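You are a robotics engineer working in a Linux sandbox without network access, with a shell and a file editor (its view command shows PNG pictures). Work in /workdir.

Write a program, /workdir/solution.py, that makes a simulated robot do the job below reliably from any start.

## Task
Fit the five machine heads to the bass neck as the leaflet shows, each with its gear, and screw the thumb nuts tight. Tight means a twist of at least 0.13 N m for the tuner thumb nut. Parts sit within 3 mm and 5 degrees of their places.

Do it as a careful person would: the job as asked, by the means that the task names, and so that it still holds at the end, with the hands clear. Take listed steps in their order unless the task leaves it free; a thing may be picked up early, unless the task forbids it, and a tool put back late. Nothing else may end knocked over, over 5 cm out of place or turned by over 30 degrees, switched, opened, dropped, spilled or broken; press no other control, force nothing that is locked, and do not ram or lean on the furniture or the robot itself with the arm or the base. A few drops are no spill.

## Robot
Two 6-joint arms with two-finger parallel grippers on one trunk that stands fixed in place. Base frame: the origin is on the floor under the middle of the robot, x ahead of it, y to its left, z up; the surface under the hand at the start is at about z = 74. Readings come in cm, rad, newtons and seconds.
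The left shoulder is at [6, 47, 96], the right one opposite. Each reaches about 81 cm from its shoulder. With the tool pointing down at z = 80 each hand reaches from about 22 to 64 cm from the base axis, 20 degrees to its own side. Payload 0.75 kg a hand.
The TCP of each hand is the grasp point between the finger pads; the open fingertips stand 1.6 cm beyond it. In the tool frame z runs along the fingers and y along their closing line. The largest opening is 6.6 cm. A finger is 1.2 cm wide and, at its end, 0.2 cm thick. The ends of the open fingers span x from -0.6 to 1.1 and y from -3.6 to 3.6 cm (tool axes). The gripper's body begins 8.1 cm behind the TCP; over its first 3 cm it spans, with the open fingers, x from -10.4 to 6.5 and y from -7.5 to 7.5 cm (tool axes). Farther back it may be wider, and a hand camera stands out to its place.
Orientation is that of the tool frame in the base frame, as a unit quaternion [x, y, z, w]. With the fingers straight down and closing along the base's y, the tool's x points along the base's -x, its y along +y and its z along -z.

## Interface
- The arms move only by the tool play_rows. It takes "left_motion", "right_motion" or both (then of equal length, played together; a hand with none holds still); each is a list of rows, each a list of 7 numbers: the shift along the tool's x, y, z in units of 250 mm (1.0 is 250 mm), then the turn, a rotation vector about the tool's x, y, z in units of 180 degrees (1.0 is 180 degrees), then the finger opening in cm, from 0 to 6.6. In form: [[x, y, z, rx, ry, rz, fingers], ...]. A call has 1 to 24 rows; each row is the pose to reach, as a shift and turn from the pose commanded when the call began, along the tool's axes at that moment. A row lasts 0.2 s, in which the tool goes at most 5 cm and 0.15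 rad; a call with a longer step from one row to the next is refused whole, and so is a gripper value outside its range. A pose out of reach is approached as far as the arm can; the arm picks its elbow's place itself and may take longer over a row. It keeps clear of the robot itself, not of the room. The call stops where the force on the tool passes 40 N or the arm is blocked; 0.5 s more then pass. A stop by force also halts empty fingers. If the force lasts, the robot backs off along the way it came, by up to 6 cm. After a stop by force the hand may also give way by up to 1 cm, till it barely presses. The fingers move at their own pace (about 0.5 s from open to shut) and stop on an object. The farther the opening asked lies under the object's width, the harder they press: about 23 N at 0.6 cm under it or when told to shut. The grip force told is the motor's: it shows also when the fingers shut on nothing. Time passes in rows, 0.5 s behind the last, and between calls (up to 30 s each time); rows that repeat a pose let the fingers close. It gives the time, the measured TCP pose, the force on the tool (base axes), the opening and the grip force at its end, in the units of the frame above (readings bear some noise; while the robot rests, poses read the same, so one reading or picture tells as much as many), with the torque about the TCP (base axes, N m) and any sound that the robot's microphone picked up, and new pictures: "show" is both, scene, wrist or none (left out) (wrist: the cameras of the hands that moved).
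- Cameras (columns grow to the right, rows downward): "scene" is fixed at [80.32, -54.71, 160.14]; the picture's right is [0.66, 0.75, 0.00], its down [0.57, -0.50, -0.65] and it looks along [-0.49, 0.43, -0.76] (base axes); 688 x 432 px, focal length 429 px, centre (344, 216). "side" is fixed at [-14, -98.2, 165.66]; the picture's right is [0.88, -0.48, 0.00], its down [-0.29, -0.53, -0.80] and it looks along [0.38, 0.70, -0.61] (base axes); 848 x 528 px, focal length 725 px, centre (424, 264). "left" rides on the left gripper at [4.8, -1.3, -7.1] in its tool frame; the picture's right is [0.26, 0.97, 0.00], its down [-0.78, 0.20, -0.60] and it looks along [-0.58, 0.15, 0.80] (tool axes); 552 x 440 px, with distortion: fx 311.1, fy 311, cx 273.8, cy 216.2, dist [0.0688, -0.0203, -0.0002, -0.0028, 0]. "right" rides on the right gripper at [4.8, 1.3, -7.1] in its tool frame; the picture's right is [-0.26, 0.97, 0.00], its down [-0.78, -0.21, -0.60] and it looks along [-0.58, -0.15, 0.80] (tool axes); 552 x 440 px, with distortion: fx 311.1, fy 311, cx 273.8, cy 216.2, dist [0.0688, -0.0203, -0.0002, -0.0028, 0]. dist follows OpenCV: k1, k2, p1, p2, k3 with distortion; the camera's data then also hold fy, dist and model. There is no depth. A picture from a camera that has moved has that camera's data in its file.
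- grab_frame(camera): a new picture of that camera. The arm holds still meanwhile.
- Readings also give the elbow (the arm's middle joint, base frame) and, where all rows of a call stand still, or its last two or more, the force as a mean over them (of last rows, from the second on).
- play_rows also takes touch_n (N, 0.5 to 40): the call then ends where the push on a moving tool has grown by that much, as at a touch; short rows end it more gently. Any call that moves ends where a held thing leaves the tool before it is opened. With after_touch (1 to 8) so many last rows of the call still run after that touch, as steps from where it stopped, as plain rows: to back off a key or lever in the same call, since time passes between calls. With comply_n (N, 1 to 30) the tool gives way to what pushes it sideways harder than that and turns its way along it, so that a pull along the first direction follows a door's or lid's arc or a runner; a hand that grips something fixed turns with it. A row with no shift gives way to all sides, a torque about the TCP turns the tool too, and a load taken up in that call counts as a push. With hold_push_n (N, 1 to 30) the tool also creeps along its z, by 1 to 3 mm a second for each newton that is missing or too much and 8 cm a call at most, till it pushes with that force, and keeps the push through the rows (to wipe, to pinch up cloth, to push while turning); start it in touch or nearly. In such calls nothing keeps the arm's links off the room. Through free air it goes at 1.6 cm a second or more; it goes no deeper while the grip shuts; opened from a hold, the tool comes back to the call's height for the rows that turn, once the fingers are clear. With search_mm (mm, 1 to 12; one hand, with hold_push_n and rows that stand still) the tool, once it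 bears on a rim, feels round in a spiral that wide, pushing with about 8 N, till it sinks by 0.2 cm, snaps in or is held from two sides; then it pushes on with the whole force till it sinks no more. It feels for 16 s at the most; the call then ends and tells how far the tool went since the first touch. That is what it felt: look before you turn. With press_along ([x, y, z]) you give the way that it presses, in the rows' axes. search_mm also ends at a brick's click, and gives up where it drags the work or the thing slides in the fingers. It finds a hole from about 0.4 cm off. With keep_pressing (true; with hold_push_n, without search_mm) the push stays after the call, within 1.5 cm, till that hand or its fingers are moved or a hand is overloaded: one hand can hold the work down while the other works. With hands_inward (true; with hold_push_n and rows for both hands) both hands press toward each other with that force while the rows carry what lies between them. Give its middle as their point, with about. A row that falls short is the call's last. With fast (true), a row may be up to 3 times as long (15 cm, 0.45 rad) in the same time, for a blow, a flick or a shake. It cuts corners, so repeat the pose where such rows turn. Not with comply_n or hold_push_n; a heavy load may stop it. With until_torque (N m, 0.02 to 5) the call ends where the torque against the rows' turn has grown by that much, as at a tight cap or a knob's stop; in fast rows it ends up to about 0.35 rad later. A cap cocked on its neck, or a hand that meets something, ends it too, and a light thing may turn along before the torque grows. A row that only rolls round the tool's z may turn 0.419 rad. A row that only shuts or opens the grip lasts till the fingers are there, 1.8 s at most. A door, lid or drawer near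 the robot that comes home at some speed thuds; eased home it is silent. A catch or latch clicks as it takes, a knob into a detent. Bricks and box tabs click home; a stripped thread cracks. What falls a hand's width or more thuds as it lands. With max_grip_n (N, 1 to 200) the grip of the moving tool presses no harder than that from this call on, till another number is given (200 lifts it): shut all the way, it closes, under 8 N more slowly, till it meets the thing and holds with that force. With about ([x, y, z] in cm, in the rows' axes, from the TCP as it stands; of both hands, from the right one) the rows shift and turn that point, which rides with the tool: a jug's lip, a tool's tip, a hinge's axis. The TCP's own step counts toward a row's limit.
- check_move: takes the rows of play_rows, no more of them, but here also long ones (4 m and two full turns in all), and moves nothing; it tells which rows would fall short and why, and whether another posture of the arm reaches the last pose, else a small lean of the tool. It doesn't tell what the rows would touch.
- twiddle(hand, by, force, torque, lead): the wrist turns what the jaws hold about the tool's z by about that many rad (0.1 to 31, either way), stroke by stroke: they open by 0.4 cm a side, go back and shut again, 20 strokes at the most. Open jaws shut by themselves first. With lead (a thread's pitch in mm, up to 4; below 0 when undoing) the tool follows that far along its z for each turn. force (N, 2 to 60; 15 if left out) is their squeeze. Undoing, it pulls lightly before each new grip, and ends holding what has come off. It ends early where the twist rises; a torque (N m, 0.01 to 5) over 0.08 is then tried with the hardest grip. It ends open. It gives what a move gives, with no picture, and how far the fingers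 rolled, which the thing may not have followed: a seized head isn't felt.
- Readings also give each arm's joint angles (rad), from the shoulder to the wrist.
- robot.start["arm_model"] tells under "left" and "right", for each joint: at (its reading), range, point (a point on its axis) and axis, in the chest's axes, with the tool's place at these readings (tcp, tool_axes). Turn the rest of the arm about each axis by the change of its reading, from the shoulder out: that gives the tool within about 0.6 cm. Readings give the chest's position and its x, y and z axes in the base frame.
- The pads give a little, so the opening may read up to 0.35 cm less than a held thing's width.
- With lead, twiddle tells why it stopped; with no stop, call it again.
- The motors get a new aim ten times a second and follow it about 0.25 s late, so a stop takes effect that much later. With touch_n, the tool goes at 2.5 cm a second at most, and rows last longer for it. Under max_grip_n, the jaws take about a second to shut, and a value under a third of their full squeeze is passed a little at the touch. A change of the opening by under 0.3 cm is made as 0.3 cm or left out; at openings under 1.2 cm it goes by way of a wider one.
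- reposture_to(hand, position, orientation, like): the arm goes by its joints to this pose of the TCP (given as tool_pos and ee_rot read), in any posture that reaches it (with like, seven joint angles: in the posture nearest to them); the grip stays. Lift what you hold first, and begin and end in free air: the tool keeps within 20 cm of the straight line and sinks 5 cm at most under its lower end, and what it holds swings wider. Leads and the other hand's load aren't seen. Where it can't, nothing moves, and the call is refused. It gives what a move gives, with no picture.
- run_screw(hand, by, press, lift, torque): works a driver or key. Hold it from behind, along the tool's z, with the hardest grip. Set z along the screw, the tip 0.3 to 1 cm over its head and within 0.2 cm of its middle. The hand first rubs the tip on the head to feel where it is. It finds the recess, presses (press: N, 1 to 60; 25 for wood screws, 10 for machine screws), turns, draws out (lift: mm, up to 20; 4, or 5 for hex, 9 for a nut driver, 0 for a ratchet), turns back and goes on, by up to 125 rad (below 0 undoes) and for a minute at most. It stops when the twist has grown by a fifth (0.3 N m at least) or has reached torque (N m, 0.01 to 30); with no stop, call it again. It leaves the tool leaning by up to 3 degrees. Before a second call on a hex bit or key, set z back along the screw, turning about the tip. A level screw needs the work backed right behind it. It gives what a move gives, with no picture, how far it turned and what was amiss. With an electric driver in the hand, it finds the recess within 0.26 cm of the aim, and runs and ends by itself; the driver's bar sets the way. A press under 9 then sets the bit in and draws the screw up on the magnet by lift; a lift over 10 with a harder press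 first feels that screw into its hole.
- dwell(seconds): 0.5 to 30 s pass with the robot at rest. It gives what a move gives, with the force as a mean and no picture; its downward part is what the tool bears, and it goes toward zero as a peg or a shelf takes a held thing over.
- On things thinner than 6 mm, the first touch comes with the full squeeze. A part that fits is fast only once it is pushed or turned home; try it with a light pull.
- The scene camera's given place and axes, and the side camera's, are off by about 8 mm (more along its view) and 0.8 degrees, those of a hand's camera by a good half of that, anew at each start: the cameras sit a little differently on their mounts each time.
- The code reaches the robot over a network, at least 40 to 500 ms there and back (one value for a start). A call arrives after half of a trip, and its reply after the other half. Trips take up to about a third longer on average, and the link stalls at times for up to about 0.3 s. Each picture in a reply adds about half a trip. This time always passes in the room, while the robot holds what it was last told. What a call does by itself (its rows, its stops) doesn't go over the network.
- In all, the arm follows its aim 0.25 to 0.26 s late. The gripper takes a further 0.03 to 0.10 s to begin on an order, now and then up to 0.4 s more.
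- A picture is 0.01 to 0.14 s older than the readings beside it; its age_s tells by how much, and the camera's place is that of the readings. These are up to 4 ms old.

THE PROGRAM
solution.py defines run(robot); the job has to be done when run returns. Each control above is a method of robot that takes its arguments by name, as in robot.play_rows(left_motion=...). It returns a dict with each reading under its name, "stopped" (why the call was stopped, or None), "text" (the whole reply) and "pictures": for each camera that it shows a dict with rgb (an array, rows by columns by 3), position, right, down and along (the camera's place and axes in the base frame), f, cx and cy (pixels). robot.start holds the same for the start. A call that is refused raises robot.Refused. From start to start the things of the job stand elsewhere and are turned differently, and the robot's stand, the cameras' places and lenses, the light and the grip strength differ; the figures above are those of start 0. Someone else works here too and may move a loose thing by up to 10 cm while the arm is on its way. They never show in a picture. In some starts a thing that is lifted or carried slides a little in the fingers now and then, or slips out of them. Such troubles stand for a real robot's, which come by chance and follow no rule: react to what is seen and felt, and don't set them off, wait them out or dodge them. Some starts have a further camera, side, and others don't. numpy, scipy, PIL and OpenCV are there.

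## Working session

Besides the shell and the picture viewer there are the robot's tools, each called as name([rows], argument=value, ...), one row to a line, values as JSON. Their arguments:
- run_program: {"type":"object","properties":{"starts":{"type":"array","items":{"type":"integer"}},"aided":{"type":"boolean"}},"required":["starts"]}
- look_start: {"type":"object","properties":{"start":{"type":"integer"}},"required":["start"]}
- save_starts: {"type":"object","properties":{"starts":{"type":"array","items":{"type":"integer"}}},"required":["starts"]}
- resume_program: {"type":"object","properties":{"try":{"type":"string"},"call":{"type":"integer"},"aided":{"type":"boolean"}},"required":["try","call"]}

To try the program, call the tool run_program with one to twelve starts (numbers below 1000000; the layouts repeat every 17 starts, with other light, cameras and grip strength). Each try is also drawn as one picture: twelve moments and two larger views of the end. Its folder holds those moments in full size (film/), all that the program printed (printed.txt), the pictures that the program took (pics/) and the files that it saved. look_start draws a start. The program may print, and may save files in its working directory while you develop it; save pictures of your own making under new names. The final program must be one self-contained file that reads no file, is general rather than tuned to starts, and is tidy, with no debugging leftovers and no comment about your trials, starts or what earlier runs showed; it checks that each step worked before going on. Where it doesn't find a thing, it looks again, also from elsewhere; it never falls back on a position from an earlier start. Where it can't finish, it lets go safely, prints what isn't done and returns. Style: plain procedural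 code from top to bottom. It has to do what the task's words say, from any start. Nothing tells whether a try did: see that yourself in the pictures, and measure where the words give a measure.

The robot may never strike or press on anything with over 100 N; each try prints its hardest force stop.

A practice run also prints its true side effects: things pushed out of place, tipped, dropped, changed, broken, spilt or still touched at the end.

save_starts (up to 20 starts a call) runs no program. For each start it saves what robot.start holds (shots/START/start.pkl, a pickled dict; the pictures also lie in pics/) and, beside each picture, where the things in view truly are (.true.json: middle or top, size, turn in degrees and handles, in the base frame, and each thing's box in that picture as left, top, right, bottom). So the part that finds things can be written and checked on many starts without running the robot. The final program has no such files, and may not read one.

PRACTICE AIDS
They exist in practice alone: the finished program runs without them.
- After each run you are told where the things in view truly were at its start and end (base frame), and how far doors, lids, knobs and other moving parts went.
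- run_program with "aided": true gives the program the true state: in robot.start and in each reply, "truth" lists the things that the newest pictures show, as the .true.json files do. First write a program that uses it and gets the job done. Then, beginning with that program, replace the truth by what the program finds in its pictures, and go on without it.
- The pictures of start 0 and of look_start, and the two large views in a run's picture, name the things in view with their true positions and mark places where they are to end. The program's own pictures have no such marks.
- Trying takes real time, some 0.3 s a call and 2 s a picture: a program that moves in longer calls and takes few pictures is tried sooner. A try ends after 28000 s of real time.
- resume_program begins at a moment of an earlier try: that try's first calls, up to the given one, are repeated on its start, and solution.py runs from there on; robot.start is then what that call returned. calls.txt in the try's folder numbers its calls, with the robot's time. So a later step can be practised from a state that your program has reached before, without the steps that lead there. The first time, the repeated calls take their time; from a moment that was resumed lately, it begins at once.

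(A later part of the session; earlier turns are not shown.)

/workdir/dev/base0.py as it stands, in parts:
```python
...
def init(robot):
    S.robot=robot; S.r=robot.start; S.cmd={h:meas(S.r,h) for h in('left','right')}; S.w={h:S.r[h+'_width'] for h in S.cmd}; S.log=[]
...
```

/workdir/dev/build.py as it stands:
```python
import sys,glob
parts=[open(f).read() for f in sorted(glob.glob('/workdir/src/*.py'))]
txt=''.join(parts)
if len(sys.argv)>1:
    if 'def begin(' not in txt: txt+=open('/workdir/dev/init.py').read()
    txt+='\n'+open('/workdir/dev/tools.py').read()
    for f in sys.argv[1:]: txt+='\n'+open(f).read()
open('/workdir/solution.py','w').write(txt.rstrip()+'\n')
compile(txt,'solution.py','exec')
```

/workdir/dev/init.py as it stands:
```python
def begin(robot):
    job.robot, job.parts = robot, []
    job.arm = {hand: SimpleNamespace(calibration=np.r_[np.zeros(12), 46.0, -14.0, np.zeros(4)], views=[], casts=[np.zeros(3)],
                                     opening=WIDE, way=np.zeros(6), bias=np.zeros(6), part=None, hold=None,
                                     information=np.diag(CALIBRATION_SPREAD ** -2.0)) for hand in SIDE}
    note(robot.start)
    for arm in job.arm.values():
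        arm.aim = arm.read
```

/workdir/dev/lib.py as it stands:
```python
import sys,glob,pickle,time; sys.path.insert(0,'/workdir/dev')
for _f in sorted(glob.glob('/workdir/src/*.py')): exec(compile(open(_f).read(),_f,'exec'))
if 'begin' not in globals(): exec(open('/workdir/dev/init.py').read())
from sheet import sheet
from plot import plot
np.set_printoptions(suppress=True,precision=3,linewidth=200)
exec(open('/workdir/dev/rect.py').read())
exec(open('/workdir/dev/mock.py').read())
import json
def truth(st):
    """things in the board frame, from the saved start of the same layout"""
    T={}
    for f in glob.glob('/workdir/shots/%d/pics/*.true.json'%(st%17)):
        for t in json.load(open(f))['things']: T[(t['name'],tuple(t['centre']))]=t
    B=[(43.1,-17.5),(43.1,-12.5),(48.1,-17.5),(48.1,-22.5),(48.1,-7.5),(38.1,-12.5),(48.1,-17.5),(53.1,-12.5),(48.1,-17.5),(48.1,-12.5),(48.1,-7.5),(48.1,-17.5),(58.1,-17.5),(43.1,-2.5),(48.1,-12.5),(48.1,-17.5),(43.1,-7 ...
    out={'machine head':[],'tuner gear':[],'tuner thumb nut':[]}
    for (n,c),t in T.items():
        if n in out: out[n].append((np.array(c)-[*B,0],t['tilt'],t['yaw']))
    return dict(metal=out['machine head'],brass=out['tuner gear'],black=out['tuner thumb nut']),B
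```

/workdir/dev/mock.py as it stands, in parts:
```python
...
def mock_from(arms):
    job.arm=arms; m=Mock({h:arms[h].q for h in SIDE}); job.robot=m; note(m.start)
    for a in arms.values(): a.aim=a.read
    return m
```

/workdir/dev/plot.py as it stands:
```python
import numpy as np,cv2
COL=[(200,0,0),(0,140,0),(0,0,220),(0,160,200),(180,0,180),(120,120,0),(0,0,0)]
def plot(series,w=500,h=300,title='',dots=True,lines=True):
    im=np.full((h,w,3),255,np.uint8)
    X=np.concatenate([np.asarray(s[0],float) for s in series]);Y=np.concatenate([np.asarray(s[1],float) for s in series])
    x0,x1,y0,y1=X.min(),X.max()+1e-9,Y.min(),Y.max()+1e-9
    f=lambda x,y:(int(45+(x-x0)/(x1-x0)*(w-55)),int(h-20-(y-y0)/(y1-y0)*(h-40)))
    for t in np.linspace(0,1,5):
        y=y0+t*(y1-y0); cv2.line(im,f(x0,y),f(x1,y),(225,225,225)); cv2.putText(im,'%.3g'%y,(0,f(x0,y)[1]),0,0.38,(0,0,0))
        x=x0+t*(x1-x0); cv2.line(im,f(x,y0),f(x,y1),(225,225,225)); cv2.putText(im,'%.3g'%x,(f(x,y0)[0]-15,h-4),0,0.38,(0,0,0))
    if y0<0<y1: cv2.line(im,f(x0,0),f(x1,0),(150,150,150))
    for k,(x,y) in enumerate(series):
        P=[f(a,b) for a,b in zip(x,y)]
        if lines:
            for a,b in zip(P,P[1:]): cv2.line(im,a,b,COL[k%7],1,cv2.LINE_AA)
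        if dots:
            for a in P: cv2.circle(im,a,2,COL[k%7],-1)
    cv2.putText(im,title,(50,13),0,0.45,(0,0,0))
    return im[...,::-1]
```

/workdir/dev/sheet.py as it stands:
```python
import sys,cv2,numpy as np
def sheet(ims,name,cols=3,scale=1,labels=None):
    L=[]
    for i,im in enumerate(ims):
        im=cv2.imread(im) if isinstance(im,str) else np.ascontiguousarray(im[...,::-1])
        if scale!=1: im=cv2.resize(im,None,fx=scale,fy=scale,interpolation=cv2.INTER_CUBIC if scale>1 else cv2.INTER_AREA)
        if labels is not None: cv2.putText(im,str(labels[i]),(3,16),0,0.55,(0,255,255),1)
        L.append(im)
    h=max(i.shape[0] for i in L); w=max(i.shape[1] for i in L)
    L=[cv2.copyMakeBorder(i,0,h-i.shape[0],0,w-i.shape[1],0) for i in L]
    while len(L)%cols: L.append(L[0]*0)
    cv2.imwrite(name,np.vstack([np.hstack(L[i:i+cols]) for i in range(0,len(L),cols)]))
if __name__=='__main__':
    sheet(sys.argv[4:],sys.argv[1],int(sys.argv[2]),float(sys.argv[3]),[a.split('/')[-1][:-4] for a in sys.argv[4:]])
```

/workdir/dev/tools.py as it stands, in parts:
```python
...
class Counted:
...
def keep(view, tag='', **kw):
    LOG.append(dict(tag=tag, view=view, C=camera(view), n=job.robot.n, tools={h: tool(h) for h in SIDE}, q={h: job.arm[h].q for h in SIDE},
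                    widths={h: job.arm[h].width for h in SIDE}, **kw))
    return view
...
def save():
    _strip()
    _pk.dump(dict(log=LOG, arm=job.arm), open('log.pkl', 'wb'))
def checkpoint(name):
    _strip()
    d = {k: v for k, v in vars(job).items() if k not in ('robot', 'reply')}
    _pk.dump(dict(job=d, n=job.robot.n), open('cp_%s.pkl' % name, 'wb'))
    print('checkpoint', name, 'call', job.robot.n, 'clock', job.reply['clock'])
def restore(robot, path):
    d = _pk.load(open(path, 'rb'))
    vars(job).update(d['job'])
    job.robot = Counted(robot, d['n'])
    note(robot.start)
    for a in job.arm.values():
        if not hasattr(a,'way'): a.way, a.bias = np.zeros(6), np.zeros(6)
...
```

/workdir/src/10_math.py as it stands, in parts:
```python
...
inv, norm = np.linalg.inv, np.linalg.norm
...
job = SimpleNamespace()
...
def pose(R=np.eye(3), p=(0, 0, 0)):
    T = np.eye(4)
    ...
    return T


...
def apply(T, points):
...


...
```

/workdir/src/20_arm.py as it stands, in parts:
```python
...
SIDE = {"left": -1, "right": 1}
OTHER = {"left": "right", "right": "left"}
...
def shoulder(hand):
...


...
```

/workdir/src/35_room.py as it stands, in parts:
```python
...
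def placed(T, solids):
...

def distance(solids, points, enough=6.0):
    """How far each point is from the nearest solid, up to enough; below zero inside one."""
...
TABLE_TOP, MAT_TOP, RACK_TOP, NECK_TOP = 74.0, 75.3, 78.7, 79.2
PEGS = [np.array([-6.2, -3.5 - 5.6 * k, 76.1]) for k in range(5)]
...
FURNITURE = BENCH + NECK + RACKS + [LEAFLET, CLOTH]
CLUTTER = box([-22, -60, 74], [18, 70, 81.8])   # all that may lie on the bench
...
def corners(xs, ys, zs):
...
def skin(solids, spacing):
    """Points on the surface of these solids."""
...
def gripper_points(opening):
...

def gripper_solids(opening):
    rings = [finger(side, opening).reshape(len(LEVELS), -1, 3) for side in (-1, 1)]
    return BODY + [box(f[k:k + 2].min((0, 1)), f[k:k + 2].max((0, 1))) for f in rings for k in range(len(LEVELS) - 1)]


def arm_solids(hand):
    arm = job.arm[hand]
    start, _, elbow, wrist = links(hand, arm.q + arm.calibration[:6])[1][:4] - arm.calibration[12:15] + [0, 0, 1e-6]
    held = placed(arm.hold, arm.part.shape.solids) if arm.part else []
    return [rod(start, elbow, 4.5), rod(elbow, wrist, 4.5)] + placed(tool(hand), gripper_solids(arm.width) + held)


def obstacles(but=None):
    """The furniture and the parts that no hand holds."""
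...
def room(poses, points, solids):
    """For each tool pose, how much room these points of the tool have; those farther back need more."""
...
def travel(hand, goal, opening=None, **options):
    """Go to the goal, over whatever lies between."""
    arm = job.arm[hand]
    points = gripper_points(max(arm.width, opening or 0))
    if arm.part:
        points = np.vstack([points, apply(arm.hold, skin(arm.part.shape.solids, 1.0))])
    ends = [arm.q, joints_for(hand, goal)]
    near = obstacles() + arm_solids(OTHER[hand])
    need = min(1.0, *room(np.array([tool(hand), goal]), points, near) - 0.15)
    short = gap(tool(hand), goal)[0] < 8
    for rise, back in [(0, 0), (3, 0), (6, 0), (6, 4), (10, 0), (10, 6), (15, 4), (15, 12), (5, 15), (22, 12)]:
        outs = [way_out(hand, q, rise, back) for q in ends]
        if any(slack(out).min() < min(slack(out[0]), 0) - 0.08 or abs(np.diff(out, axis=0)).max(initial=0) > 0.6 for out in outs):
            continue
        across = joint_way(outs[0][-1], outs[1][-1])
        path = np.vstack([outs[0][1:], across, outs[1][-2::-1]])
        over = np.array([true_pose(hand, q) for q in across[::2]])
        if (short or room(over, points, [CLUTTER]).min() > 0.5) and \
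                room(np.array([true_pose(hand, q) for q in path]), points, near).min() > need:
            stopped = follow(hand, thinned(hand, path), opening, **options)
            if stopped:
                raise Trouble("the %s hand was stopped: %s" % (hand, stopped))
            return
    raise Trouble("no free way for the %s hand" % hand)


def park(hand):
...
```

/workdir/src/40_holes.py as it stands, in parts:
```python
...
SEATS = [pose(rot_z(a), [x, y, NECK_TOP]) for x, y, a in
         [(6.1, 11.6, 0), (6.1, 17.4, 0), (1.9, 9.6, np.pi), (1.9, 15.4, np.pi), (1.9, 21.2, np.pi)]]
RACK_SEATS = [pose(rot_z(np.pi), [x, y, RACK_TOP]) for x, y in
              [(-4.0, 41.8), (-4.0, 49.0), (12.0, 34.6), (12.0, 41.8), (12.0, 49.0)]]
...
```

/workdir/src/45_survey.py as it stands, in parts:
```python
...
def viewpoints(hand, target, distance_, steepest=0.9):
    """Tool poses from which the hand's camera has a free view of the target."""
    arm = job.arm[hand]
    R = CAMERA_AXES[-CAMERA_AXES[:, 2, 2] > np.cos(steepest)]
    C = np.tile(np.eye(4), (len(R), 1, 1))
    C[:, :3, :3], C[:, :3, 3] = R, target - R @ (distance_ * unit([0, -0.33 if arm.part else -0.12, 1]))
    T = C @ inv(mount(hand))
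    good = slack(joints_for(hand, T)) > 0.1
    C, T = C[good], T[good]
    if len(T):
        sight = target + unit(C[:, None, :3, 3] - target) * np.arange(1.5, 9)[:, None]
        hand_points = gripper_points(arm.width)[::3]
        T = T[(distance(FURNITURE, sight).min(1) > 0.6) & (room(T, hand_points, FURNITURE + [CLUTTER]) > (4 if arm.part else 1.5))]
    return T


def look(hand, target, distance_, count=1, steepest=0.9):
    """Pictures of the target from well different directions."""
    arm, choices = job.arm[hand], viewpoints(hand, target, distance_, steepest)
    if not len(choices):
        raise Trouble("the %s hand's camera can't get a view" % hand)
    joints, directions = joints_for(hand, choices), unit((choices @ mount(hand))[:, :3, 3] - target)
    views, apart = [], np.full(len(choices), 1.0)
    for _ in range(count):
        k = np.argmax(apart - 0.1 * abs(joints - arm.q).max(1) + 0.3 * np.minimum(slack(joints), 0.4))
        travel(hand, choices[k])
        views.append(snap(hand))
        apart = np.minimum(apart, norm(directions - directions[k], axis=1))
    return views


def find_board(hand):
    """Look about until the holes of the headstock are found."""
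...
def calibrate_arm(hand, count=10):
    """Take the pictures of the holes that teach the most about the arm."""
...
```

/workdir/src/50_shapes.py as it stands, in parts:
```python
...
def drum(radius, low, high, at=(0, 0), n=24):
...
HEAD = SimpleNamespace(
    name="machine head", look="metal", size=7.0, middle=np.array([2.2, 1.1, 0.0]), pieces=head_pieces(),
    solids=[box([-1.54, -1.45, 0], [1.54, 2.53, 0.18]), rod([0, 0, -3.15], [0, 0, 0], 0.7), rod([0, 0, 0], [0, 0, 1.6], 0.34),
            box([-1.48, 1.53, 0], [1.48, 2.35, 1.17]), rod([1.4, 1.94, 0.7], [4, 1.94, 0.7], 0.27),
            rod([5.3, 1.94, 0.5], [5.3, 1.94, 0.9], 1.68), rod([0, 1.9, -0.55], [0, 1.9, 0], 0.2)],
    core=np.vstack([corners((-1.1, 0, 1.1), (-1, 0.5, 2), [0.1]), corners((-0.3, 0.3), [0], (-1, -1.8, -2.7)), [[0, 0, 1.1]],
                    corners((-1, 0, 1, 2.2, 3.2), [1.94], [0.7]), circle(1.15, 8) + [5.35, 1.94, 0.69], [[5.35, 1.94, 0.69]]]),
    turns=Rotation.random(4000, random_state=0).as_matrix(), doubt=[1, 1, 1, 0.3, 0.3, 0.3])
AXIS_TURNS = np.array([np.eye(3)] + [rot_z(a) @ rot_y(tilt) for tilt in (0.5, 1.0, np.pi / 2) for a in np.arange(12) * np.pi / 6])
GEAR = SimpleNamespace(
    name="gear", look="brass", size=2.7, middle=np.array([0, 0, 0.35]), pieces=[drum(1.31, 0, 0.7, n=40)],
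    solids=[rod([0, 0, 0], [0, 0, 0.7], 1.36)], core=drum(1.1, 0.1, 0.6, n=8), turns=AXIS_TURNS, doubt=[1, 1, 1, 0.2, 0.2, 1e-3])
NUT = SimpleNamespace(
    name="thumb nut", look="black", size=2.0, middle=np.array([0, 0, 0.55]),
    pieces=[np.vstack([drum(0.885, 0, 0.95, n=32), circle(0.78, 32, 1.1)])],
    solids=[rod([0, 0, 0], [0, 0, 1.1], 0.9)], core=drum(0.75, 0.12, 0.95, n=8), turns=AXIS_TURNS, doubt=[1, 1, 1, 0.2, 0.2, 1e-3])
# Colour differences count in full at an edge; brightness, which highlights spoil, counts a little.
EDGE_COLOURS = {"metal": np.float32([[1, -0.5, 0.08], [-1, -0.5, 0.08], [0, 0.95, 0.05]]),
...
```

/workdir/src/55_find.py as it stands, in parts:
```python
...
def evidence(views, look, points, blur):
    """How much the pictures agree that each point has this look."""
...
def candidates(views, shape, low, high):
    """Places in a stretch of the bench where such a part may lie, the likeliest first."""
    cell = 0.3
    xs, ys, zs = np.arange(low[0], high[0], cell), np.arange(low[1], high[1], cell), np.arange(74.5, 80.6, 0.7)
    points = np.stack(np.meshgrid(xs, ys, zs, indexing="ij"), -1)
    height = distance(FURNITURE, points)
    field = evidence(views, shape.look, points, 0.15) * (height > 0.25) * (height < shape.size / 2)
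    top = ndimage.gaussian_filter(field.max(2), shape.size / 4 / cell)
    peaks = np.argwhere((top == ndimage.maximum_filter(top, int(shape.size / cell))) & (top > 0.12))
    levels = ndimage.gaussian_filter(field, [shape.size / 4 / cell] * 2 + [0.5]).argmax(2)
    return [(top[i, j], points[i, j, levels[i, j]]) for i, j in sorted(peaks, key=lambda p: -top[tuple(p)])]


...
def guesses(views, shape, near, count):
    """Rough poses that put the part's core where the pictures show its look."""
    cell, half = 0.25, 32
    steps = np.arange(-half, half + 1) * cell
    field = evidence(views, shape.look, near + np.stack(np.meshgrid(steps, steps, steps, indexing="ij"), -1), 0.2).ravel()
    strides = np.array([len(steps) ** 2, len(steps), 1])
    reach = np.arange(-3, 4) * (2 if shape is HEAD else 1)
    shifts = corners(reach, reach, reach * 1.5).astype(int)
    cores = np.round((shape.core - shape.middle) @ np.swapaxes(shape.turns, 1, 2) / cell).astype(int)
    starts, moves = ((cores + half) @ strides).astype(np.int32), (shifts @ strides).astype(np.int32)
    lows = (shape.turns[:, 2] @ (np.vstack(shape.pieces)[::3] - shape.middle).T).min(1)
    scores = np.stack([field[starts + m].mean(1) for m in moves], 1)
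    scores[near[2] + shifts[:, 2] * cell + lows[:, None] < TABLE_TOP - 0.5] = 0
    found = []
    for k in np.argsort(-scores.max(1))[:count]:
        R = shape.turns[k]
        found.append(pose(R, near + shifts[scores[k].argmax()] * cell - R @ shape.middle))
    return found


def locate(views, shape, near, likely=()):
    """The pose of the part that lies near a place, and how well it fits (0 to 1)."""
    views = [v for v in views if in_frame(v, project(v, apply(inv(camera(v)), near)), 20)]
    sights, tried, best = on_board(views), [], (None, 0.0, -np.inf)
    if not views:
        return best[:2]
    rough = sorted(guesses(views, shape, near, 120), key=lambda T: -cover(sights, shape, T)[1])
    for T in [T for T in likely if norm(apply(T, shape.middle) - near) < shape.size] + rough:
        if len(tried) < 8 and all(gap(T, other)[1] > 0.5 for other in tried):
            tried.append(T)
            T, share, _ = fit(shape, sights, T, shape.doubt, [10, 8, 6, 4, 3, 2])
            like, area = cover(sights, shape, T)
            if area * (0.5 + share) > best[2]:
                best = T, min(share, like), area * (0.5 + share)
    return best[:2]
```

```bash
cd /workdir && rm -f v/a.png && cat > /tmp/a.py <<'E'
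exec(open('/workdir/dev/lib.py').read())
ims=[]
for st in (0,3,12):
    d=pickle.load(open('runs/023_start%d/log.pkl'%st,'rb')); job.arm=d['arm']; V=[e['view'] for e in d['log']]
    for shape in (HEAD,NUT,GEAR):
        cell=0.3
        xs, ys, zs = np.arange(-23, 19, cell), np.arange(-40, 68, cell), np.arange(74.5, 80.6, 0.7)
        points = np.stack(np.meshgrid(xs, ys, zs, indexing="ij"), -1)
        height = distance(FURNITURE, points)
        field = evidence(V, shape.look, points, 0.15) * (height > 0.25) * (height < shape.size / 2)
        ims.append(cv2.cvtColor((255*np.clip(field.max(2),0,1)).astype(np.uint8),cv2.COLOR_GRAY2RGB))
sheet(ims,'/tmp/p1.png',3,1.3)
d=pickle.load(open('runs/023_start12/log.pkl','rb')); sheet([e['view'].rgb for e in d['log']],'/tmp/p2.png',6,0.42)
a,b=cv2.imread('/tmp/p1.png'),cv2.imread('/tmp/p2.png'); w=min(a.shape[1],b.shape[1]); cv2.imwrite('v/a.png',np.vstack([a[:,:w],b[:,:w]]))
E
python3 /tmp/a.py
```

```text
(no output)
```

View /workdir/v/a.png

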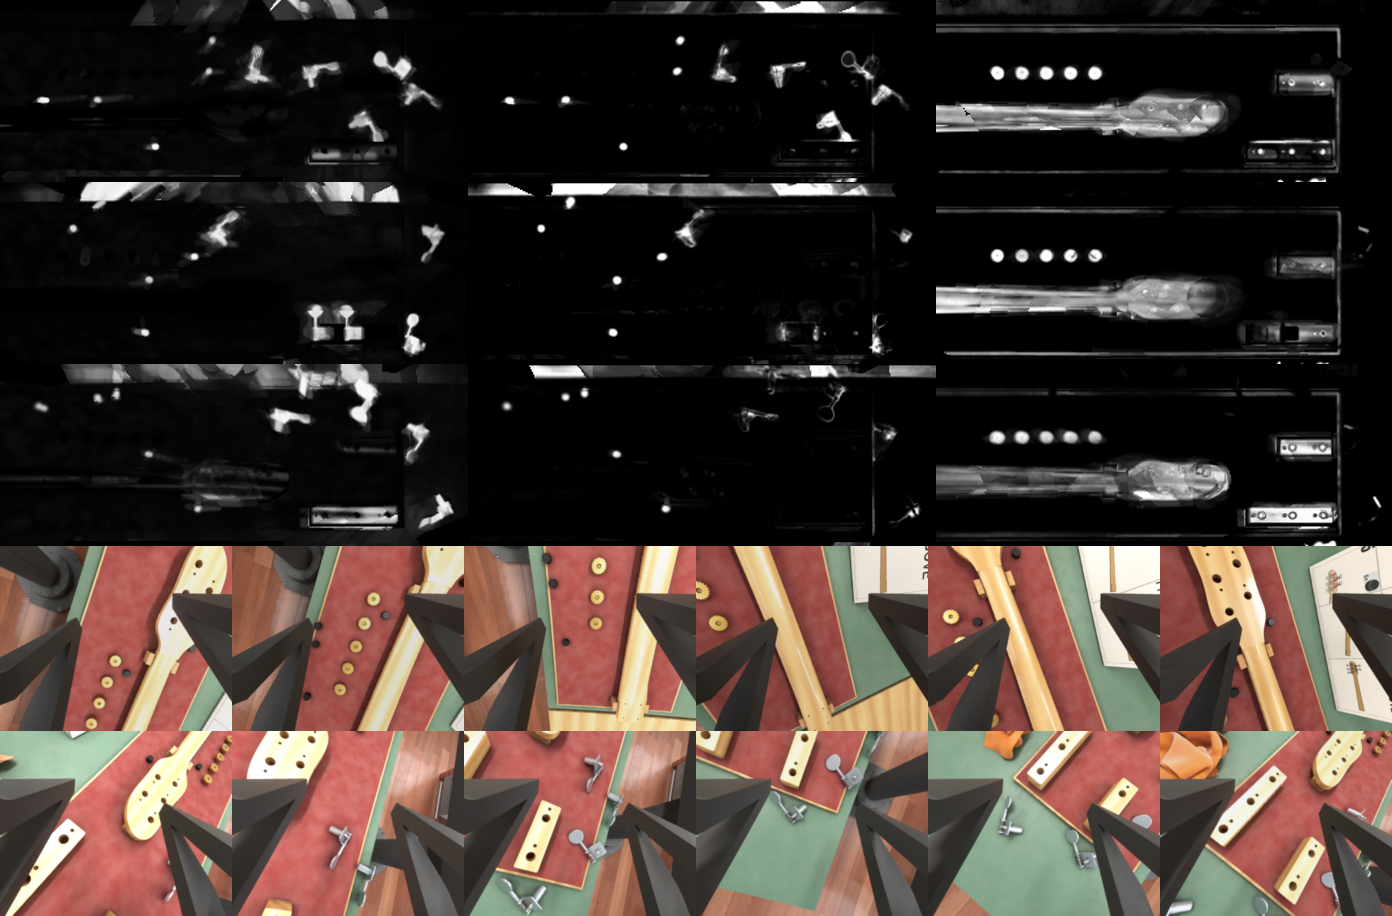

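```bash
cd /workdir && python3 - <<'E'
s=open('src/55_find.py').read()
s=s.replace('''    top = ndimage.gaussian_filter(field.max(2), shape.size / 4 / cell)
''','''    top = ndimage.gaussian_filter(field.max(2), shape.size / 4 / cell) - ndimage.gaussian_filter(field.max(2), shape.size * 0.7 / cell)
''').replace('(top > 0.12)','(top > 0.06)').replace('int(shape.size / cell))','int(0.7 * shape.size / cell))')
s=s.replace('''    reach = np.arange(-3, 4) * (2 if shape is HEAD else 1)
    shifts = corners(reach, reach, reach * 1.5).astype(int)''','''    reach = np.arange(-4, 5) * (2 if shape is HEAD else 1)
    shifts = corners(reach, reach, reach[1:-1] * 1.5).astype(int)''')
open('src/55_find.py','w').write(s)
s=open('src/50_shapes.py').read()
s=s.replace('middle=np.array([2.2, 1.1, 0.0])','middle=np.array([1.5, 1.0, 0.0])')
open('src/50_shapes.py','w').write(s)
E
cat > /tmp/a.py <<'E'
exec(open('/workdir/dev/lib.py').read())
for st in (0,3,10,12):
    d=pickle.load(open('runs/023_start%d/log.pkl'%st,'rb')); job.arm=d['arm']; V=[e['view'] for e in d['log']]
    tr,B=truth(st)
    for sh in (HEAD,NUT,GEAR):
        c=candidates(V,sh,(-22,-40),(18,68)); out=[]; t=time.time()
        for s,p in c[:9]:
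            T,q=locate(V,sh,p,RACK_SEATS if sh is HEAD else ())
            m=apply(T,[2.67,1.08,-0.8] if sh is HEAD else sh.middle); x=min(tr[sh.look],key=lambda x:norm(x[0]-m))
            out.append('%.2f q%.2f %s'%(s,q,'d%.2f t%.0f/%.0f'%(norm(m-x[0]),np.degrees(np.arccos(T[2,2])),x[1]) if norm(m-x[0])<4 else 'x'))
        print(st,sh.name,len(c),'%.0fs'%(time.time()-t),' | '.join(out))
E
python3 /tmp/a.py
```

```text
0 machine head 16 8s 0.32 q0.79 d0.10 t26/26 | 0.28 q0.64 d0.10 t57/58 | 0.27 q0.65 d0.06 t58/58 | 0.27 q0.23 x | 0.25 q0.36 d2.37 t149/26 | 0.25 q0.58 d0.07 t57/58 | 0.24 q0.16 x | 0.20 q0.26 x | 0.13 q0.24 x
0 thumb nut 41 3s 0.58 q0.72 d0.10 t69/0 | 0.56 q0.77 d2.24 t81/0 | 0.56 q0.71 d0.08 t47/0 | 0.55 q0.69 d0.05 t70/0 | 0.55 q0.77 d0.13 t40/0 | 0.54 q0.51 x | 0.41 q0.49 x | 0.40 q0.47 x | 0.40 q0.50 x
0 gear 67 2s 0.61 q0.97 d0.13 t22/0 | 0.60 q0.96 d0.13 t1/0 | 0.59 q0.96 d0.12 t1/0 | 0.59 q0.96 d0.14 t3/0 | 0.56 q0.89 d0.18 t25/0 | 0.28 q0.28 x | 0.27 q0.33 x | 0.26 q0.37 x | 0.26 q0.23 x
3 machine head 15 6s 0.50 q0.16 x | 0.44 q0.38 x | 0.36 q0.25 x | 0.33 q0.73 d0.10 t57/58 | 0.31 q0.74 d0.29 t46/45 | 0.27 q0.38 d3.33 t84/58 | 0.25 q0.70 d0.17 t0/0 | 0.24 q0.70 d0.04 t0/0 | 0.22 q0.72 d0.15 t0/0
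3 thumb nut 38 2s 0.60 q0.83 d0.05 t13/0 | 0.59 q0.85 d0.09 t9/0 | 0.59 q0.80 d0.15 t106/0 | 0.58 q0.78 d0.10 t1/0 | 0.48 q0.93 d0.15 t14/0 | 0.45 q0.49 x | 0.44 q0.43 x | 0.43 q0.45 x | 0.42 q0.67 x
3 gear 65 2s 0.61 q0.97 d0.28 t25/0 | 0.59 q0.94 d0.09 t4/0 | 0.55 q0.84 d0.09 t7/0 | 0.54 q0.94 d0.08 t3/0 | 0.51 q0.76 d0.08 t4/0 | 0.28 q0.25 x | 0.26 q0.16 x | 0.26 q0.41 x | 0.25 q0.52 x
10 machine head 16 6s 0.39 q0.85 d0.10 t4/3 | 0.36 q0.31 d2.16 t136/3 | 0.34 q0.74 d0.13 t57/58 | 0.33 q0.24 x | 0.27 q0.68 d0.23 t56/57 | 0.27 q0.19 x | 0.25 q0.33 d0.28 t72/58 | 0.23 q0.57 d0.06 t59/58 | 0.23 q0.20 x
10 thumb nut 41 2s 0.55 q0.76 d0.04 t87/0 | 0.53 q0.60 x | 0.53 q0.70 d1.01 t112/0 | 0.49 q0.70 d0.27 t18/0 | 0.46 q0.71 d0.19 t87/90 | 0.44 q0.72 d0.54 t39/0 | 0.44 q0.49 x | 0.41 q0.47 x | 0.40 q0.62 x
10 gear 71 2s 0.46 q0.76 d0.09 t3/0 | 0.42 q0.66 d0.10 t6/0 | 0.37 q0.75 d0.08 t4/0 | 0.36 q0.68 d0.29 t21/0 | 0.33 q0.67 d0.21 t8/0 | 0.31 q0.39 x | 0.30 q0.34 x | 0.30 q0.42 x | 0.29 q0.36 x
12 machine head 17 6s 0.35 q0.69 d0.13 t56/58 | 0.34 q0.87 d0.17 t31/35 | 0.31 q0.28 x | 0.31 q0.71 d0.27 t58/58 | 0.30 q0.64 d0.08 t57/58 | 0.29 q0.39 d1.85 t130/35 | 0.28 q0.37 x | 0.26 q0.25 x | 0.24 q0.60 d0.30 t78/78
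12 thumb nut 41 2s 0.51 q0.73 d0.19 t65/0 | 0.50 q0.68 d0.13 t24/0 | 0.50 q0.71 d0.26 t60/0 | 0.48 q0.70 d0.39 t52/0 | 0.42 q0.66 d0.68 t108/0 | 0.37 q0.35 x | 0.37 q0.41 x | 0.33 q0.51 x | 0.32 q0.60 x
12 gear 55 2s 0.55 q0.92 d0.20 t32/0 | 0.53 q0.92 d0.25 t25/0 | 0.48 q0.72 d0.16 t3/0 | 0.47 q0.71 d0.17 t5/0 | 0.45 q0.69 d0.16 t5/0 | 0.39 q0.45 x | 0.35 q0.28 x | 0.33 q0.39 x | 0.32 q0.21 x
```

```bash
cd /workdir && cat >> src/55_find.py <<'E'
def middle_of(part):
    return apply(part.T, part.shape.middle)


def nearer_hand(place):
    return min(SIDE, key=lambda hand: norm((shoulder(hand) - job.arm[hand].calibration[12:15] - place)[:2]))


def overlaps(shape, T, parts):
    solids = [s for p in parts for s in placed(p.T, p.shape.solids)]
    return bool(solids) and np.mean(distance(solids, apply(T, shape.core)) < 0.35) > 0.15


def survey(shapes, spread=0.0):
    """Look over the whole bench and list the loose parts of these shapes anew."""
    views, random = [], np.random.default_rng(job.surveys)
    job.surveys += 1
    for x, y in [(-10, 4), (-10, -12), (-10, -28), (10, -28), (10, -12), (10, 4),
                 (10, 21), (-10, 20), (-10, 37), (-10, 54), (8, 56), (9, 39)]:
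        target = np.array([x, y, MAT_TOP + 1]) + random.uniform(-spread, spread, 3) * [1, 1, 0]
        try:
            views += look(nearer_hand(target), target, 30, 1, 0.45 if spread == 0 else 0.7)
        except Trouble as trouble:
            print("skipped a view:", trouble)
    list_parts(views, shapes, (-23, -45), (18, 70))


def list_parts(views, shapes, low, high):
    """List anew the loose parts that these pictures show in a stretch of the bench."""
    job.parts = [p for p in job.parts if p.seat is not None or p.shape not in shapes or
                 not (np.all(low < middle_of(p)[:2]) and np.all(middle_of(p)[:2] < high))]
    for shape in shapes:
        fits = [locate(views, shape, place) for _, place in candidates(views, shape, low, high)[:14]]
        for T, quality in sorted(fits, key=lambda f: -f[1]):
            if quality > shape.faint and not overlaps(shape, T, job.parts):
                job.parts.append(SimpleNamespace(shape=shape, T=T, quality=quality, seat=None, tries=0))


E
python3 - <<'E'
s=open('/workdir/src/50_shapes.py').read()
s=s.replace('size=7.0,','size=7.0, faint=0.42,').replace('size=2.7,','size=2.7, faint=0.55,').replace('size=2.0,','size=2.0, faint=0.55,')
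open('/workdir/src/50_shapes.py','w').write(s)
s=open('/workdir/src/55_find.py').read()
s=s.replace("def locate(views, shape, near, likely=()):","def locate(views, shape, near, likely=()):").replace("    for T in [T for T in likely if","    for T in [T for T in [*likely, *shape.usual] if")
open('/workdir/src/55_find.py','w').write(s)
s=open('/workdir/src/50_shapes.py').read()
s=s.replace("    turns=Rotation.random","    usual=RACK_SEATS, turns=Rotation.random").replace("core=drum(1.1, 0.1, 0.6, n=8), ","core=drum(1.1, 0.1, 0.6, n=8),\n    usual=[pose(p=peg) for peg in PEGS], ").replace("core=drum(0.75, 0.12, 0.95, n=8), ","core=drum(0.75, 0.12, 0.95, n=8),\n    usual=[], ")
open('/workdir/src/50_shapes.py','w').write(s)
s=open('/workdir/src/45_survey.py').read()
s=s.replace('''    arm, choices = job.arm[hand], viewpoints(hand, target, distance_, steepest)
''','''    if not job.arm[OTHER[hand]].part:
        park(OTHER[hand])
    arm, choices = job.arm[hand], viewpoints(hand, target, distance_, steepest)
''')
open('/workdir/src/45_survey.py','w').write(s)
s=open('/workdir/dev/init.py').read()
s=s.replace("job.robot, job.parts = robot, []","job.robot, job.parts, job.surveys = robot, [], 0")
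open('/workdir/dev/init.py','w').write(s)
s=open('/workdir/dev/tools.py').read()
s=s.replace('''    d = {k: v for k, v in vars(job).items() if k not in ('robot', 'reply')}
''','''    d = {k: v for k, v in vars(job).items() if k not in ('robot', 'reply')}
    d['_looks'] = [p.shape.look for p in job.parts]
''').replace('''    job.robot = Counted(robot, d['n'])
''','''    job.robot = Counted(robot, d['n'])
    for p in job.parts: p.shape = dict(metal=HEAD, brass=GEAR, black=NUT)[p.shape.look]
''')
open('/workdir/dev/tools.py','w').write(s)
E
sed -i 's/p.shape not in shapes or/all(p.shape is not shape for shape in shapes) or/' src/55_find.py
cat > exp/e12.py <<'E'
def run(robot):
    begin(Counted(robot))
    try:
        park('right'); find_board('left'); calibrate_arm('left')
        job.arm['right'].calibration[12:15]=job.arm['left'].calibration[12:15]
        park('left'); find_board('right'); calibrate_arm('right')
        survey([HEAD,GEAR,NUT])
        checkpoint('over')
        for p in job.parts:
            m=middle_of(p); print(p.shape.name,m.round(1),round(p.quality,2))
            if p.shape is not GEAR or m[1]>-10:
                try:
                    for v in look(nearer_hand(m),m,18 if p.shape is HEAD else 14,3): keep(v,'close',H=p.T,shape=p.shape.look,part=job.parts.index(p) if 0 else id(p))
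                except Trouble as e: print(e)
    finally:
        save()
E
python3 dev/build.py exp/e12.py; cat > /tmp/a.py <<'E'
exec(open('/workdir/dev/lib.py').read())
for st in (0,10,12):
    d=pickle.load(open('runs/023_start%d/log.pkl'%st,'rb')); job.parts=[]; m=mock_from(d['arm']); V=[e['view'] for e in d['log']]
    list_parts(V,[HEAD,GEAR,NUT],(-23,-45),(18,70))
    def snap(h): return V[0]
    for p in job.parts:
        m_=middle_of(p); h=nearer_hand(m_)
        try: look(h,m_,18 if p.shape is HEAD else 14,3); r=len(viewpoints(h,m_,18 if p.shape is HEAD else 14))
        except Trouble as e: r=e
        print(p.shape.name[:5],m_.round(0),round(p.quality,2),h[0],r,end='; ')
    print()
E
python3 /tmp/a.py
```

```text
machi [-8. 51. 77.] 0.78 l 132; machi [-7. 33. 77.] 0.65 l 203; machi [-7. 19. 77.] 0.64 l 137; machi [ 6. 44. 77.] 0.58 l 193; gear [ -6. -26.  76.] 0.97 r the right hand's camera can't get a view; gear [-6. -3. 77.] 0.96 r the right hand's camera can't get a view; gear [-6. -9. 77.] 0.96 r the right hand's camera can't get a view; gear [ -6. -15.  77.] 0.96 r the right hand's camera can't get a view; gear [ -6. -20.  77.] 0.9 r the right hand's camera can't get a view; thumb [  0. -30.  78.] 0.77 r the right hand's camera can't get a view; thumb [ -0. -18.  76.] 0.74 r the right hand's camera can't get a view; thumb [11. -4. 76.] 0.73 r the right hand's camera can't get a view; thumb [-14.   9.  76.] 0.71 r the right hand's camera can't get a view; thumb [-7.  8. 76.] 0.69 r the right hand's camera can't get a view; 
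machi [ 7. 31. 79.] 0.85 l 242; machi [-12.  39.  77.] 0.74 l 236; machi [-15.  17.  77.] 0.68 l 171; machi [ 8. 57. 76.] 0.56 l the left hand's camera can't get a view; gear [ -6. -15.  76.] 0.76 r the right hand's camera can't get a view; gear [ -7. -26.  76.] 0.69 r the right hand's camera can't get a view; gear [ -6. -20.  76.] 0.68 r the right hand's camera can't get a view; gear [-6. -9. 76.] 0.67 r the right hand's camera can't get a view; gear [-6. -4. 76.] 0.63 r the right hand's camera can't get a view; thumb [11.  1. 76.] 0.75 r the right hand's camera can't get a view; thumb [-16. -33.  75.] 0.72 r the right hand's camera can't get a view; thumb [-18.  10.  75.] 0.71 l the left hand's camera can't get a view; thumb [-16. -14.  75.] 0.7 r the right hand's camera can't get a view; thumb [-18.   3.  75.] 0.7 r the right hand's camera can't get a view; thumb [-5. 54. 75.] 0.56 l the left hand's camera can't get a view; 
machi [-15.  44.  76.] 0.86 l 171; machi [11. 61. 75.] 0.71 l the left hand's camera can't get a view; machi [-11.  26.  77.] 0.69 l 137; machi [-6. 56. 76.] 0.64 l 37; machi [-19.  32.  76.] 0.61 l 224; gear [ -6. -20.  77.] 0.92 r the right hand's camera can't get a view; gear [ -6. -26.  77.] 0.92 r the right hand's camera can't get a view; gear [ -6. -15.  77.] 0.72 r the right hand's camera can't get a view; gear [-6. -9. 77.] 0.71 r the right hand's camera can't get a view; gear [-6. -3. 77.] 0.69 r the right hand's camera can't get a view; thumb [-16. -13.  76.] 0.73 r the right hand's camera can't get a view; thumb [10.  5. 76.] 0.7 r the right hand's camera can't get a view; thumb [-16. -18.  75.] 0.7 r the right hand's camera can't get a view; thumb [-2. -6. 76.] 0.69 r the right hand's camera can't get a view; thumb [-14. -32.  75.] 0.65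 r the right hand's camera can't get a view; 
```

```bash
cd /workdir && python3 - <<'E'
s=open('src/45_survey.py').read()
s=s.replace('''        hand_points = gripper_points(arm.width)[::3]
        T = T[(distance(FURNITURE, sight).min(1) > 0.6) & (room(T, hand_points, FURNITURE + [CLUTTER]) > (4 if arm.part else 1.5))]
''','''        T = T[(distance(FURNITURE, sight).min(1) > 0.6) & (room(T, hand_points(hand, arm.width)[::2], obstacles()) > 1.8)]
''')
s=s.replace('''    arm, choices = job.arm[hand], viewpoints(hand, target, distance_, steepest)
    if not len(choices):
''','''    arm = job.arm[hand]
    for farther in (1, 1.2, 1.5, 1.9):
        choices = viewpoints(hand, target, distance_ * farther, steepest)
        if len(choices) > 15:
            break
    if not len(choices):
''')
open('src/45_survey.py','w').write(s)
s=open('src/35_room.py').read()
s=s.replace('''    points = gripper_points(max(arm.width, opening or 0))
    if arm.part:
        points = np.vstack([points, apply(arm.hold, skin(arm.part.shape.solids, 1.0))])
''','''    points = hand_points(hand, max(arm.width, opening or 0))
''').replace('''def gripper_solids(''','''def hand_points(hand, opening):
    """Points on the gripper and on what it holds."""
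    arm = job.arm[hand]
    held = [apply(arm.hold, skin(arm.part.shape.solids, 1.0))] if arm.part else []
    return np.vstack([gripper_points(opening)] + held)


def gripper_solids(''')
open('src/35_room.py','w').write(s)
s=open('src/55_find.py').read()
s=s.replace('''    field = evidence(views, shape.look, points, 0.15) * (height > 0.25) * (height < shape.size / 2)
''','''    field = evidence(views, shape.look, points, 0.15) * (height > 0.25) * (height < shape.size / 2)
    field *= (distance(obstacles()[len(FURNITURE):], points, 1.0) > 0.6).all(2, keepdims=True)
''').replace("    return [(top[i, j], points[i, j, levels[i, j]]) for","    return [points[i, j, levels[i, j]] for")
s=s.replace('''        fits = [locate(views, shape, place) for _, place in candidates(views, shape, low, high)[:14]]
        for T, quality in sorted(fits, key=lambda f: -f[1]):
            if quality > shape.faint and not overlaps(shape, T, job.parts):
                job.parts.append(SimpleNamespace(shape=shape, T=T, quality=quality, seat=None, tries=0))
''','''        tried = []
        for _ in range(2):
            places = [p for p in candidates(views, shape, low, high) if all(norm(p - old) > 0.5 for old in tried)][:12]
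            tried += places
            for T, quality in sorted([locate(views, shape, p) for p in places], key=lambda f: -f[1]):
                if quality > shape.faint and not overlaps(shape, T, job.parts):
                    job.parts.append(SimpleNamespace(shape=shape, T=T, quality=quality, seat=None, tries=0))
            if sum(p.shape is shape for p in job.parts) >= len(SEATS):
                break
''')
open('src/55_find.py','w').write(s)
E
python3 dev/build.py exp/e12.py; python3 /tmp/a.py
```

```text
machi [-8. 51. 77.] 0.78 l 580; machi [-7. 33. 77.] 0.65 l 537; machi [-7. 19. 77.] 0.64 l 374; machi [ 6. 44. 77.] 0.58 l 461; gear [ -6. -26.  76.] 0.97 r 374; gear [-6. -3. 77.] 0.96 r 400; gear [-6. -9. 77.] 0.96 r 371; gear [ -6. -15.  77.] 0.96 r 375; gear [ -6. -20.  77.] 0.9 r 391; thumb [  0. -30.  78.] 0.77 r 301; thumb [ -0. -18.  76.] 0.74 r 40; thumb [11. -4. 76.] 0.73 r 16; thumb [-14.   9.  76.] 0.71 r 391; thumb [-7.  8. 76.] 0.69 r 223; 
machi [ 7. 31. 79.] 0.85 l 364; machi [-12.  39.  77.] 0.74 l 670; machi [-15.  17.  77.] 0.68 l 570; machi [ 8. 57. 76.] 0.56 l 405; gear [ -6. -15.  76.] 0.76 r 384; gear [ -7. -26.  76.] 0.69 r 346; gear [ -6. -20.  76.] 0.68 r 358; gear [-6. -9. 76.] 0.67 r 353; gear [-6. -4. 76.] 0.63 r 308; thumb [11.  1. 76.] 0.75 r 5; thumb [-16. -33.  75.] 0.72 r 393; thumb [-18.  10.  75.] 0.71 l 281; thumb [-16. -14.  75.] 0.7 r 363; thumb [-18.   3.  75.] 0.7 r 322; thumb [-5. 54. 75.] 0.56 l 131; 
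machi [-15.  44.  76.] 0.86 l 644; machi [11. 61. 75.] 0.71 l 186; machi [-11.  26.  77.] 0.69 l 356; machi [-6. 56. 76.] 0.64 l 492; machi [-19.  32.  76.] 0.61 l 581; gear [ -6. -20.  77.] 0.92 r 401; gear [ -6. -26.  77.] 0.92 r 418; gear [ -6. -15.  77.] 0.72 r 372; gear [-6. -9. 77.] 0.71 r 354; gear [-6. -3. 77.] 0.69 r 323; thumb [-16. -13.  76.] 0.73 r 548; thumb [10.  5. 76.] 0.7 r 0; thumb [-16. -18.  75.] 0.7 r 464; thumb [-2. -6. 76.] 0.69 r 139; thumb [-14. -32.  75.] 0.65 r 283; 
```

run_program(starts=[10,12,15])

```text
start 10: the program ran to its end; ended at 440 s after 169 calls; force stops 0; side effects: none; picture: runs/024_start10/film.png
truly, at the start (base frame, cm): machine head middle [57.6, 49.7, 75.2], turned 123.0 degrees; tuner gear middle [41.9, -11.0, 76.4], turned -90.0 degrees; machine head middle [34.9, 31.3, 76.5], turned -54.0 degrees; tuner gear middle [41.9, -16.6, 76.4], turned -90.0 degrees; machine head middle [56.2, 23.7, 77.6], turned 95.0 degrees; tuner gear middle [41.9, -22.2, 76.4], turned -90.0 degrees; machine head middle [45.7, 49.6, 75.2], turned 148.0 degrees; tuner gear middle [41.9, -27.8, 76.4], turned -90.0 degrees; machine head middle [32.5, 10.7, 75.8], turned -126.0 degrees; tuner gear middle [41.9, -33.4, 76.4], turned -90.0 degrees; tuner thumb nut middle [29.6, -4.5, 74.5], turned 60.0 degrees; tuner thumb nut middle [29.9, 2.6, 74.8], turned -94.0 degrees; tuner thumb nut middle [31.9, -20.9, 75.8], turned 47.0 degrees; tuner thumb nut middle [59.0, -6.9, 75.8], turned -168.0 degrees; tuner thumb nut middle [32.1, -40.3, 75.8], turned -61.0 degrees; bass neck middle [51.8, -20.9, 77.9], turned -90.0 degrees
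truly, at the end (base frame, cm): machine head middle [57.6, 49.7, 75.2], turned 123.0 degrees; tuner gear middle [41.9, -11.0, 76.4], turned -90.0 degrees; machine head middle [34.9, 31.3, 76.5], turned -54.0 degrees; tuner gear middle [41.9, -16.6, 76.4], turned -90.0 degrees; machine head middle [58.5, 31.2, 77.6], turned 70.0 degrees; tuner gear middle [41.9, -22.2, 76.4], turned -90.0 degrees; machine head middle [45.7, 49.6, 75.2], turned 148.0 degrees; tuner gear middle [41.9, -27.8, 76.4], turned -90.0 degrees; machine head middle [32.5, 10.7, 75.8], turned -126.0 degrees; tuner gear middle [41.9, -33.4, 76.4], turned -90.0 degrees; tuner thumb nut middle [29.6, -4.5, 74.5], turned 60.0 degrees; tuner thumb nut middle [29.9, 2.6, 74.8], turned -94.0 degrees; tuner thumb nut middle [31.9, -20.9, 75.8], turned 47.0 degrees; tuner thumb nut middle [59.0, -6.9, 75.8], turned -168.0 degrees; tuner thumb nut middle [32.1, -40.3, 75.8], turned -61.0 degrees; bass neck middle [51.8, -20.9, 77.9], turned -90.0 degrees
checkpoint over call 74 clock 157.4
machine head [ 7.  31.1 78.5] 0.85
machine head [-15.4  16.9  76.5] 0.73
machine head [-12.   39.2  76.8] 0.7
machine head [-3.5 56.2 75.5] 0.55
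machine head [ 8.1 56.9 75.4] 0.52
gear [ -6.2 -20.3  76.5] 0.87
gear [-6.2 -3.5 76.6] 0.85
gear [ -6.2 -14.7  76.5] 0.84
gear [ -6.2 -26.   76.4] 0.79
gear [-6.2 -9.1 76.3] 0.78
gear [12.4 40.4 81.6] 0.7
thumb nut [-18.5   2.9  73.8] 0.82
thumb nut [10.9  0.5 75.8] 0.77
thumb nut [-16.3 -13.4  75.8] 0.75
the right hand was stopped: out of reach
thumb nut [-18.  10.  75.] 0.73
thumb nut [-16.1 -33.2  75.2] 0.7

start 12: the program ran to its end; ended at 409 s after 170 calls; force stops 0; side effects: none; picture: runs/024_start12/film.png
truly, at the start (base frame, cm): machine head middle [69.2, 42.3, 75.2], turned 17.0 degrees; tuner gear middle [51.9, -21.0, 76.4], turned -90.0 degrees; machine head middle [48.4, 9.7, 76.5], turned 156.0 degrees; tuner gear middle [51.9, -26.6, 76.4], turned -90.0 degrees; machine head middle [39.7, 15.3, 75.8], turned 133.0 degrees; tuner gear middle [51.9, -32.2, 76.4], turned -90.0 degrees; machine head middle [52.9, 37.4, 75.2], turned 47.0 degrees; tuner gear middle [51.9, -37.8, 76.4], turned -90.0 degrees; machine head middle [43.4, 25.4, 75.7], turned 58.0 degrees; tuner gear middle [51.9, -43.4, 76.4], turned -90.0 degrees; tuner thumb nut middle [41.8, -30.8, 75.8], turned -133.0 degrees; tuner thumb nut middle [68.3, -12.0, 75.8], turned 106.0 degrees; tuner thumb nut middle [55.8, -23.3, 75.8], turned -131.0 degrees; tuner thumb nut middle [42.6, -35.2, 75.8], turned -13.0 degrees; tuner thumb nut middle [44.7, -48.7, 75.8], turned -107.0 degrees; neck work board middle [58.1, -17.5, 76.3], turned -90.0 degrees
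truly, at the end (base frame, cm): machine head middle [69.2, 42.3, 75.2], turned 17.0 degrees; tuner gear middle [51.9, -21.0, 76.4], turned -90.0 degrees; machine head middle [48.4, 9.7, 76.5], turned 156.0 degrees; tuner gear middle [51.9, -26.6, 76.4], turned -90.0 degrees; machine head middle [39.7, 15.3, 75.8], turned 133.0 degrees; tuner gear middle [51.9, -32.2, 76.4], turned -90.0 degrees; machine head middle [52.9, 37.4, 75.2], turned 47.0 degrees; tuner gear middle [51.9, -37.8, 76.4], turned -90.0 degrees; machine head middle [43.4, 25.4, 75.7], turned 58.0 degrees; tuner gear middle [51.9, -43.4, 76.4], turned -90.0 degrees; tuner thumb nut middle [41.8, -30.8, 75.8], turned -133.0 degrees; tuner thumb nut middle [68.3, -12.0, 75.8], turned 106.0 degrees; tuner thumb nut middle [55.8, -23.3, 75.8], turned -131.0 degrees; tuner thumb nut middle [42.6, -35.2, 75.8], turned -13.0 degrees; tuner thumb nut middle [44.7, -48.7, 75.8], turned -107.0 degrees; bass neck middle [61.8, -30.9, 77.9], turned -90.0 degrees
checkpoint over call 72 clock 128.0
machine head [-15.4  43.8  76.4] 0.86
machine head [-10.6  26.   76.8] 0.71
machine head [11.1 61.2 75.4] 0.7
machine head [-5.9 56.  75.5] 0.62
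machine head [11.  42.5 80.5] 0.42
gear [ -6.2 -25.9  76.5] 0.93
gear [ -6.2 -20.3  76.5] 0.85
gear [-6.2 -9.1 76.6] 0.8
gear [ -6.2 -14.6  76.7] 0.78
gear [-6.2 -3.5 76.6] 0.71
gear [10.8 33.  78.8] 0.71
gear [10.8 49.8 78.6] 0.64
thumb nut [-2.2 -5.8 76. ] 0.74
thumb nut [10.3  5.4 75.9] 0.73
thumb nut [-15.5 -17.6  75.9] 0.72
thumb nut [-13.4 -31.2  75.7] 0.7
thumb nut [-16.2 -13.2  76. ] 0.64

start 15: the program ran to its end; ended at 375 s after 153 calls; force stops 0; side effects: none; picture: runs/024_start15/film.png
truly, at the start (base frame, cm): machine head middle [55.8, 39.9, 75.2], turned 127.0 degrees; tuner gear middle [41.9, -21.0, 76.4], turned -90.0 degrees; machine head middle [50.3, 25.5, 76.5], turned 13.0 degrees; tuner gear middle [41.9, -26.6, 76.4], turned -90.0 degrees; machine head middle [52.3, 13.0, 76.5], turned -124.0 degrees; tuner gear middle [41.9, -32.2, 76.4], turned -90.0 degrees; machine head middle [44.9, 40.4, 75.2], turned 39.0 degrees; tuner gear middle [41.9, -37.8, 76.4], turned -90.0 degrees; machine head middle [35.5, 14.8, 76.5], turned -112.0 degrees; tuner gear middle [41.9, -43.4, 76.4], turned -90.0 degrees; tuner thumb nut middle [38.1, -12.7, 75.8], turned -115.0 degrees; tuner thumb nut middle [43.2, -10.9, 75.8], turned -131.0 degrees; tuner thumb nut middle [30.3, -37.0, 74.9], turned -136.0 degrees; tuner thumb nut middle [36.5, -40.0, 75.8], turned 8.0 degrees; tuner thumb nut middle [47.4, -48.5, 75.8], turned -2.0 degrees; neck work board middle [48.1, -17.5, 76.3], turned -90.0 degrees
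truly, at the end (base frame, cm): machine head middle [55.8, 39.9, 75.2], turned 127.0 degrees; tuner gear middle [41.9, -21.0, 76.4], turned -90.0 degrees; machine head middle [50.3, 25.5, 76.5], turned 13.0 degrees; tuner gear middle [41.9, -26.6, 76.4], turned -90.0 degrees; machine head middle [52.3, 13.0, 76.5], turned -124.0 degrees; tuner gear middle [41.9, -32.2, 76.4], turned -90.0 degrees; machine head middle [44.9, 40.4, 75.2], turned 39.0 degrees; tuner gear middle [41.9, -37.8, 76.4], turned -90.0 degrees; machine head middle [35.5, 14.8, 76.5], turned -112.0 degrees; tuner gear middle [41.9, -43.4, 76.4], turned -90.0 degrees; tuner thumb nut middle [38.1, -12.7, 75.8], turned -115.0 degrees; tuner thumb nut middle [43.2, -10.9, 75.8], turned -131.0 degrees; tuner thumb nut middle [30.3, -37.0, 74.9], turned -136.0 degrees; tuner thumb nut middle [36.5, -40.0, 75.8], turned 8.0 degrees; tuner thumb nut middle [47.4, -48.5, 75.8], turned -2.0 degrees; bass neck middle [51.8, -30.9, 77.9], turned -90.0 degrees
checkpoint over call 72 clock 139.9
machine head [-11.5  31.4  76.9] 0.81
the left hand was stopped: out of reach
machine head [ 5.1 29.4 76.8] 0.79
machine head [ 2.3 44.3 76.8] 0.68
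machine head [ 6.4 57.  75.5] 0.67
machine head [-3.6 59.2 75.4] 0.63
gear [ -6.2 -25.9  76.6] 0.93
gear [ -6.2 -20.3  76.6] 0.91
gear [ -6.2 -14.8  76.5] 0.9
gear [-6.2 -9.1 76.6] 0.89
gear [-6.2 -3.6 76.5] 0.88
thumb nut [-11.5 -22.5  75.9] 0.78
thumb nut [-4.9  6.5 75.8] 0.73
thumb nut [ -0.7 -31.   76. ] 0.73
thumb nut [-10.    4.8  75.8] 0.72
thumb nut [-17.8 -19.6  75. ] 0.63
```

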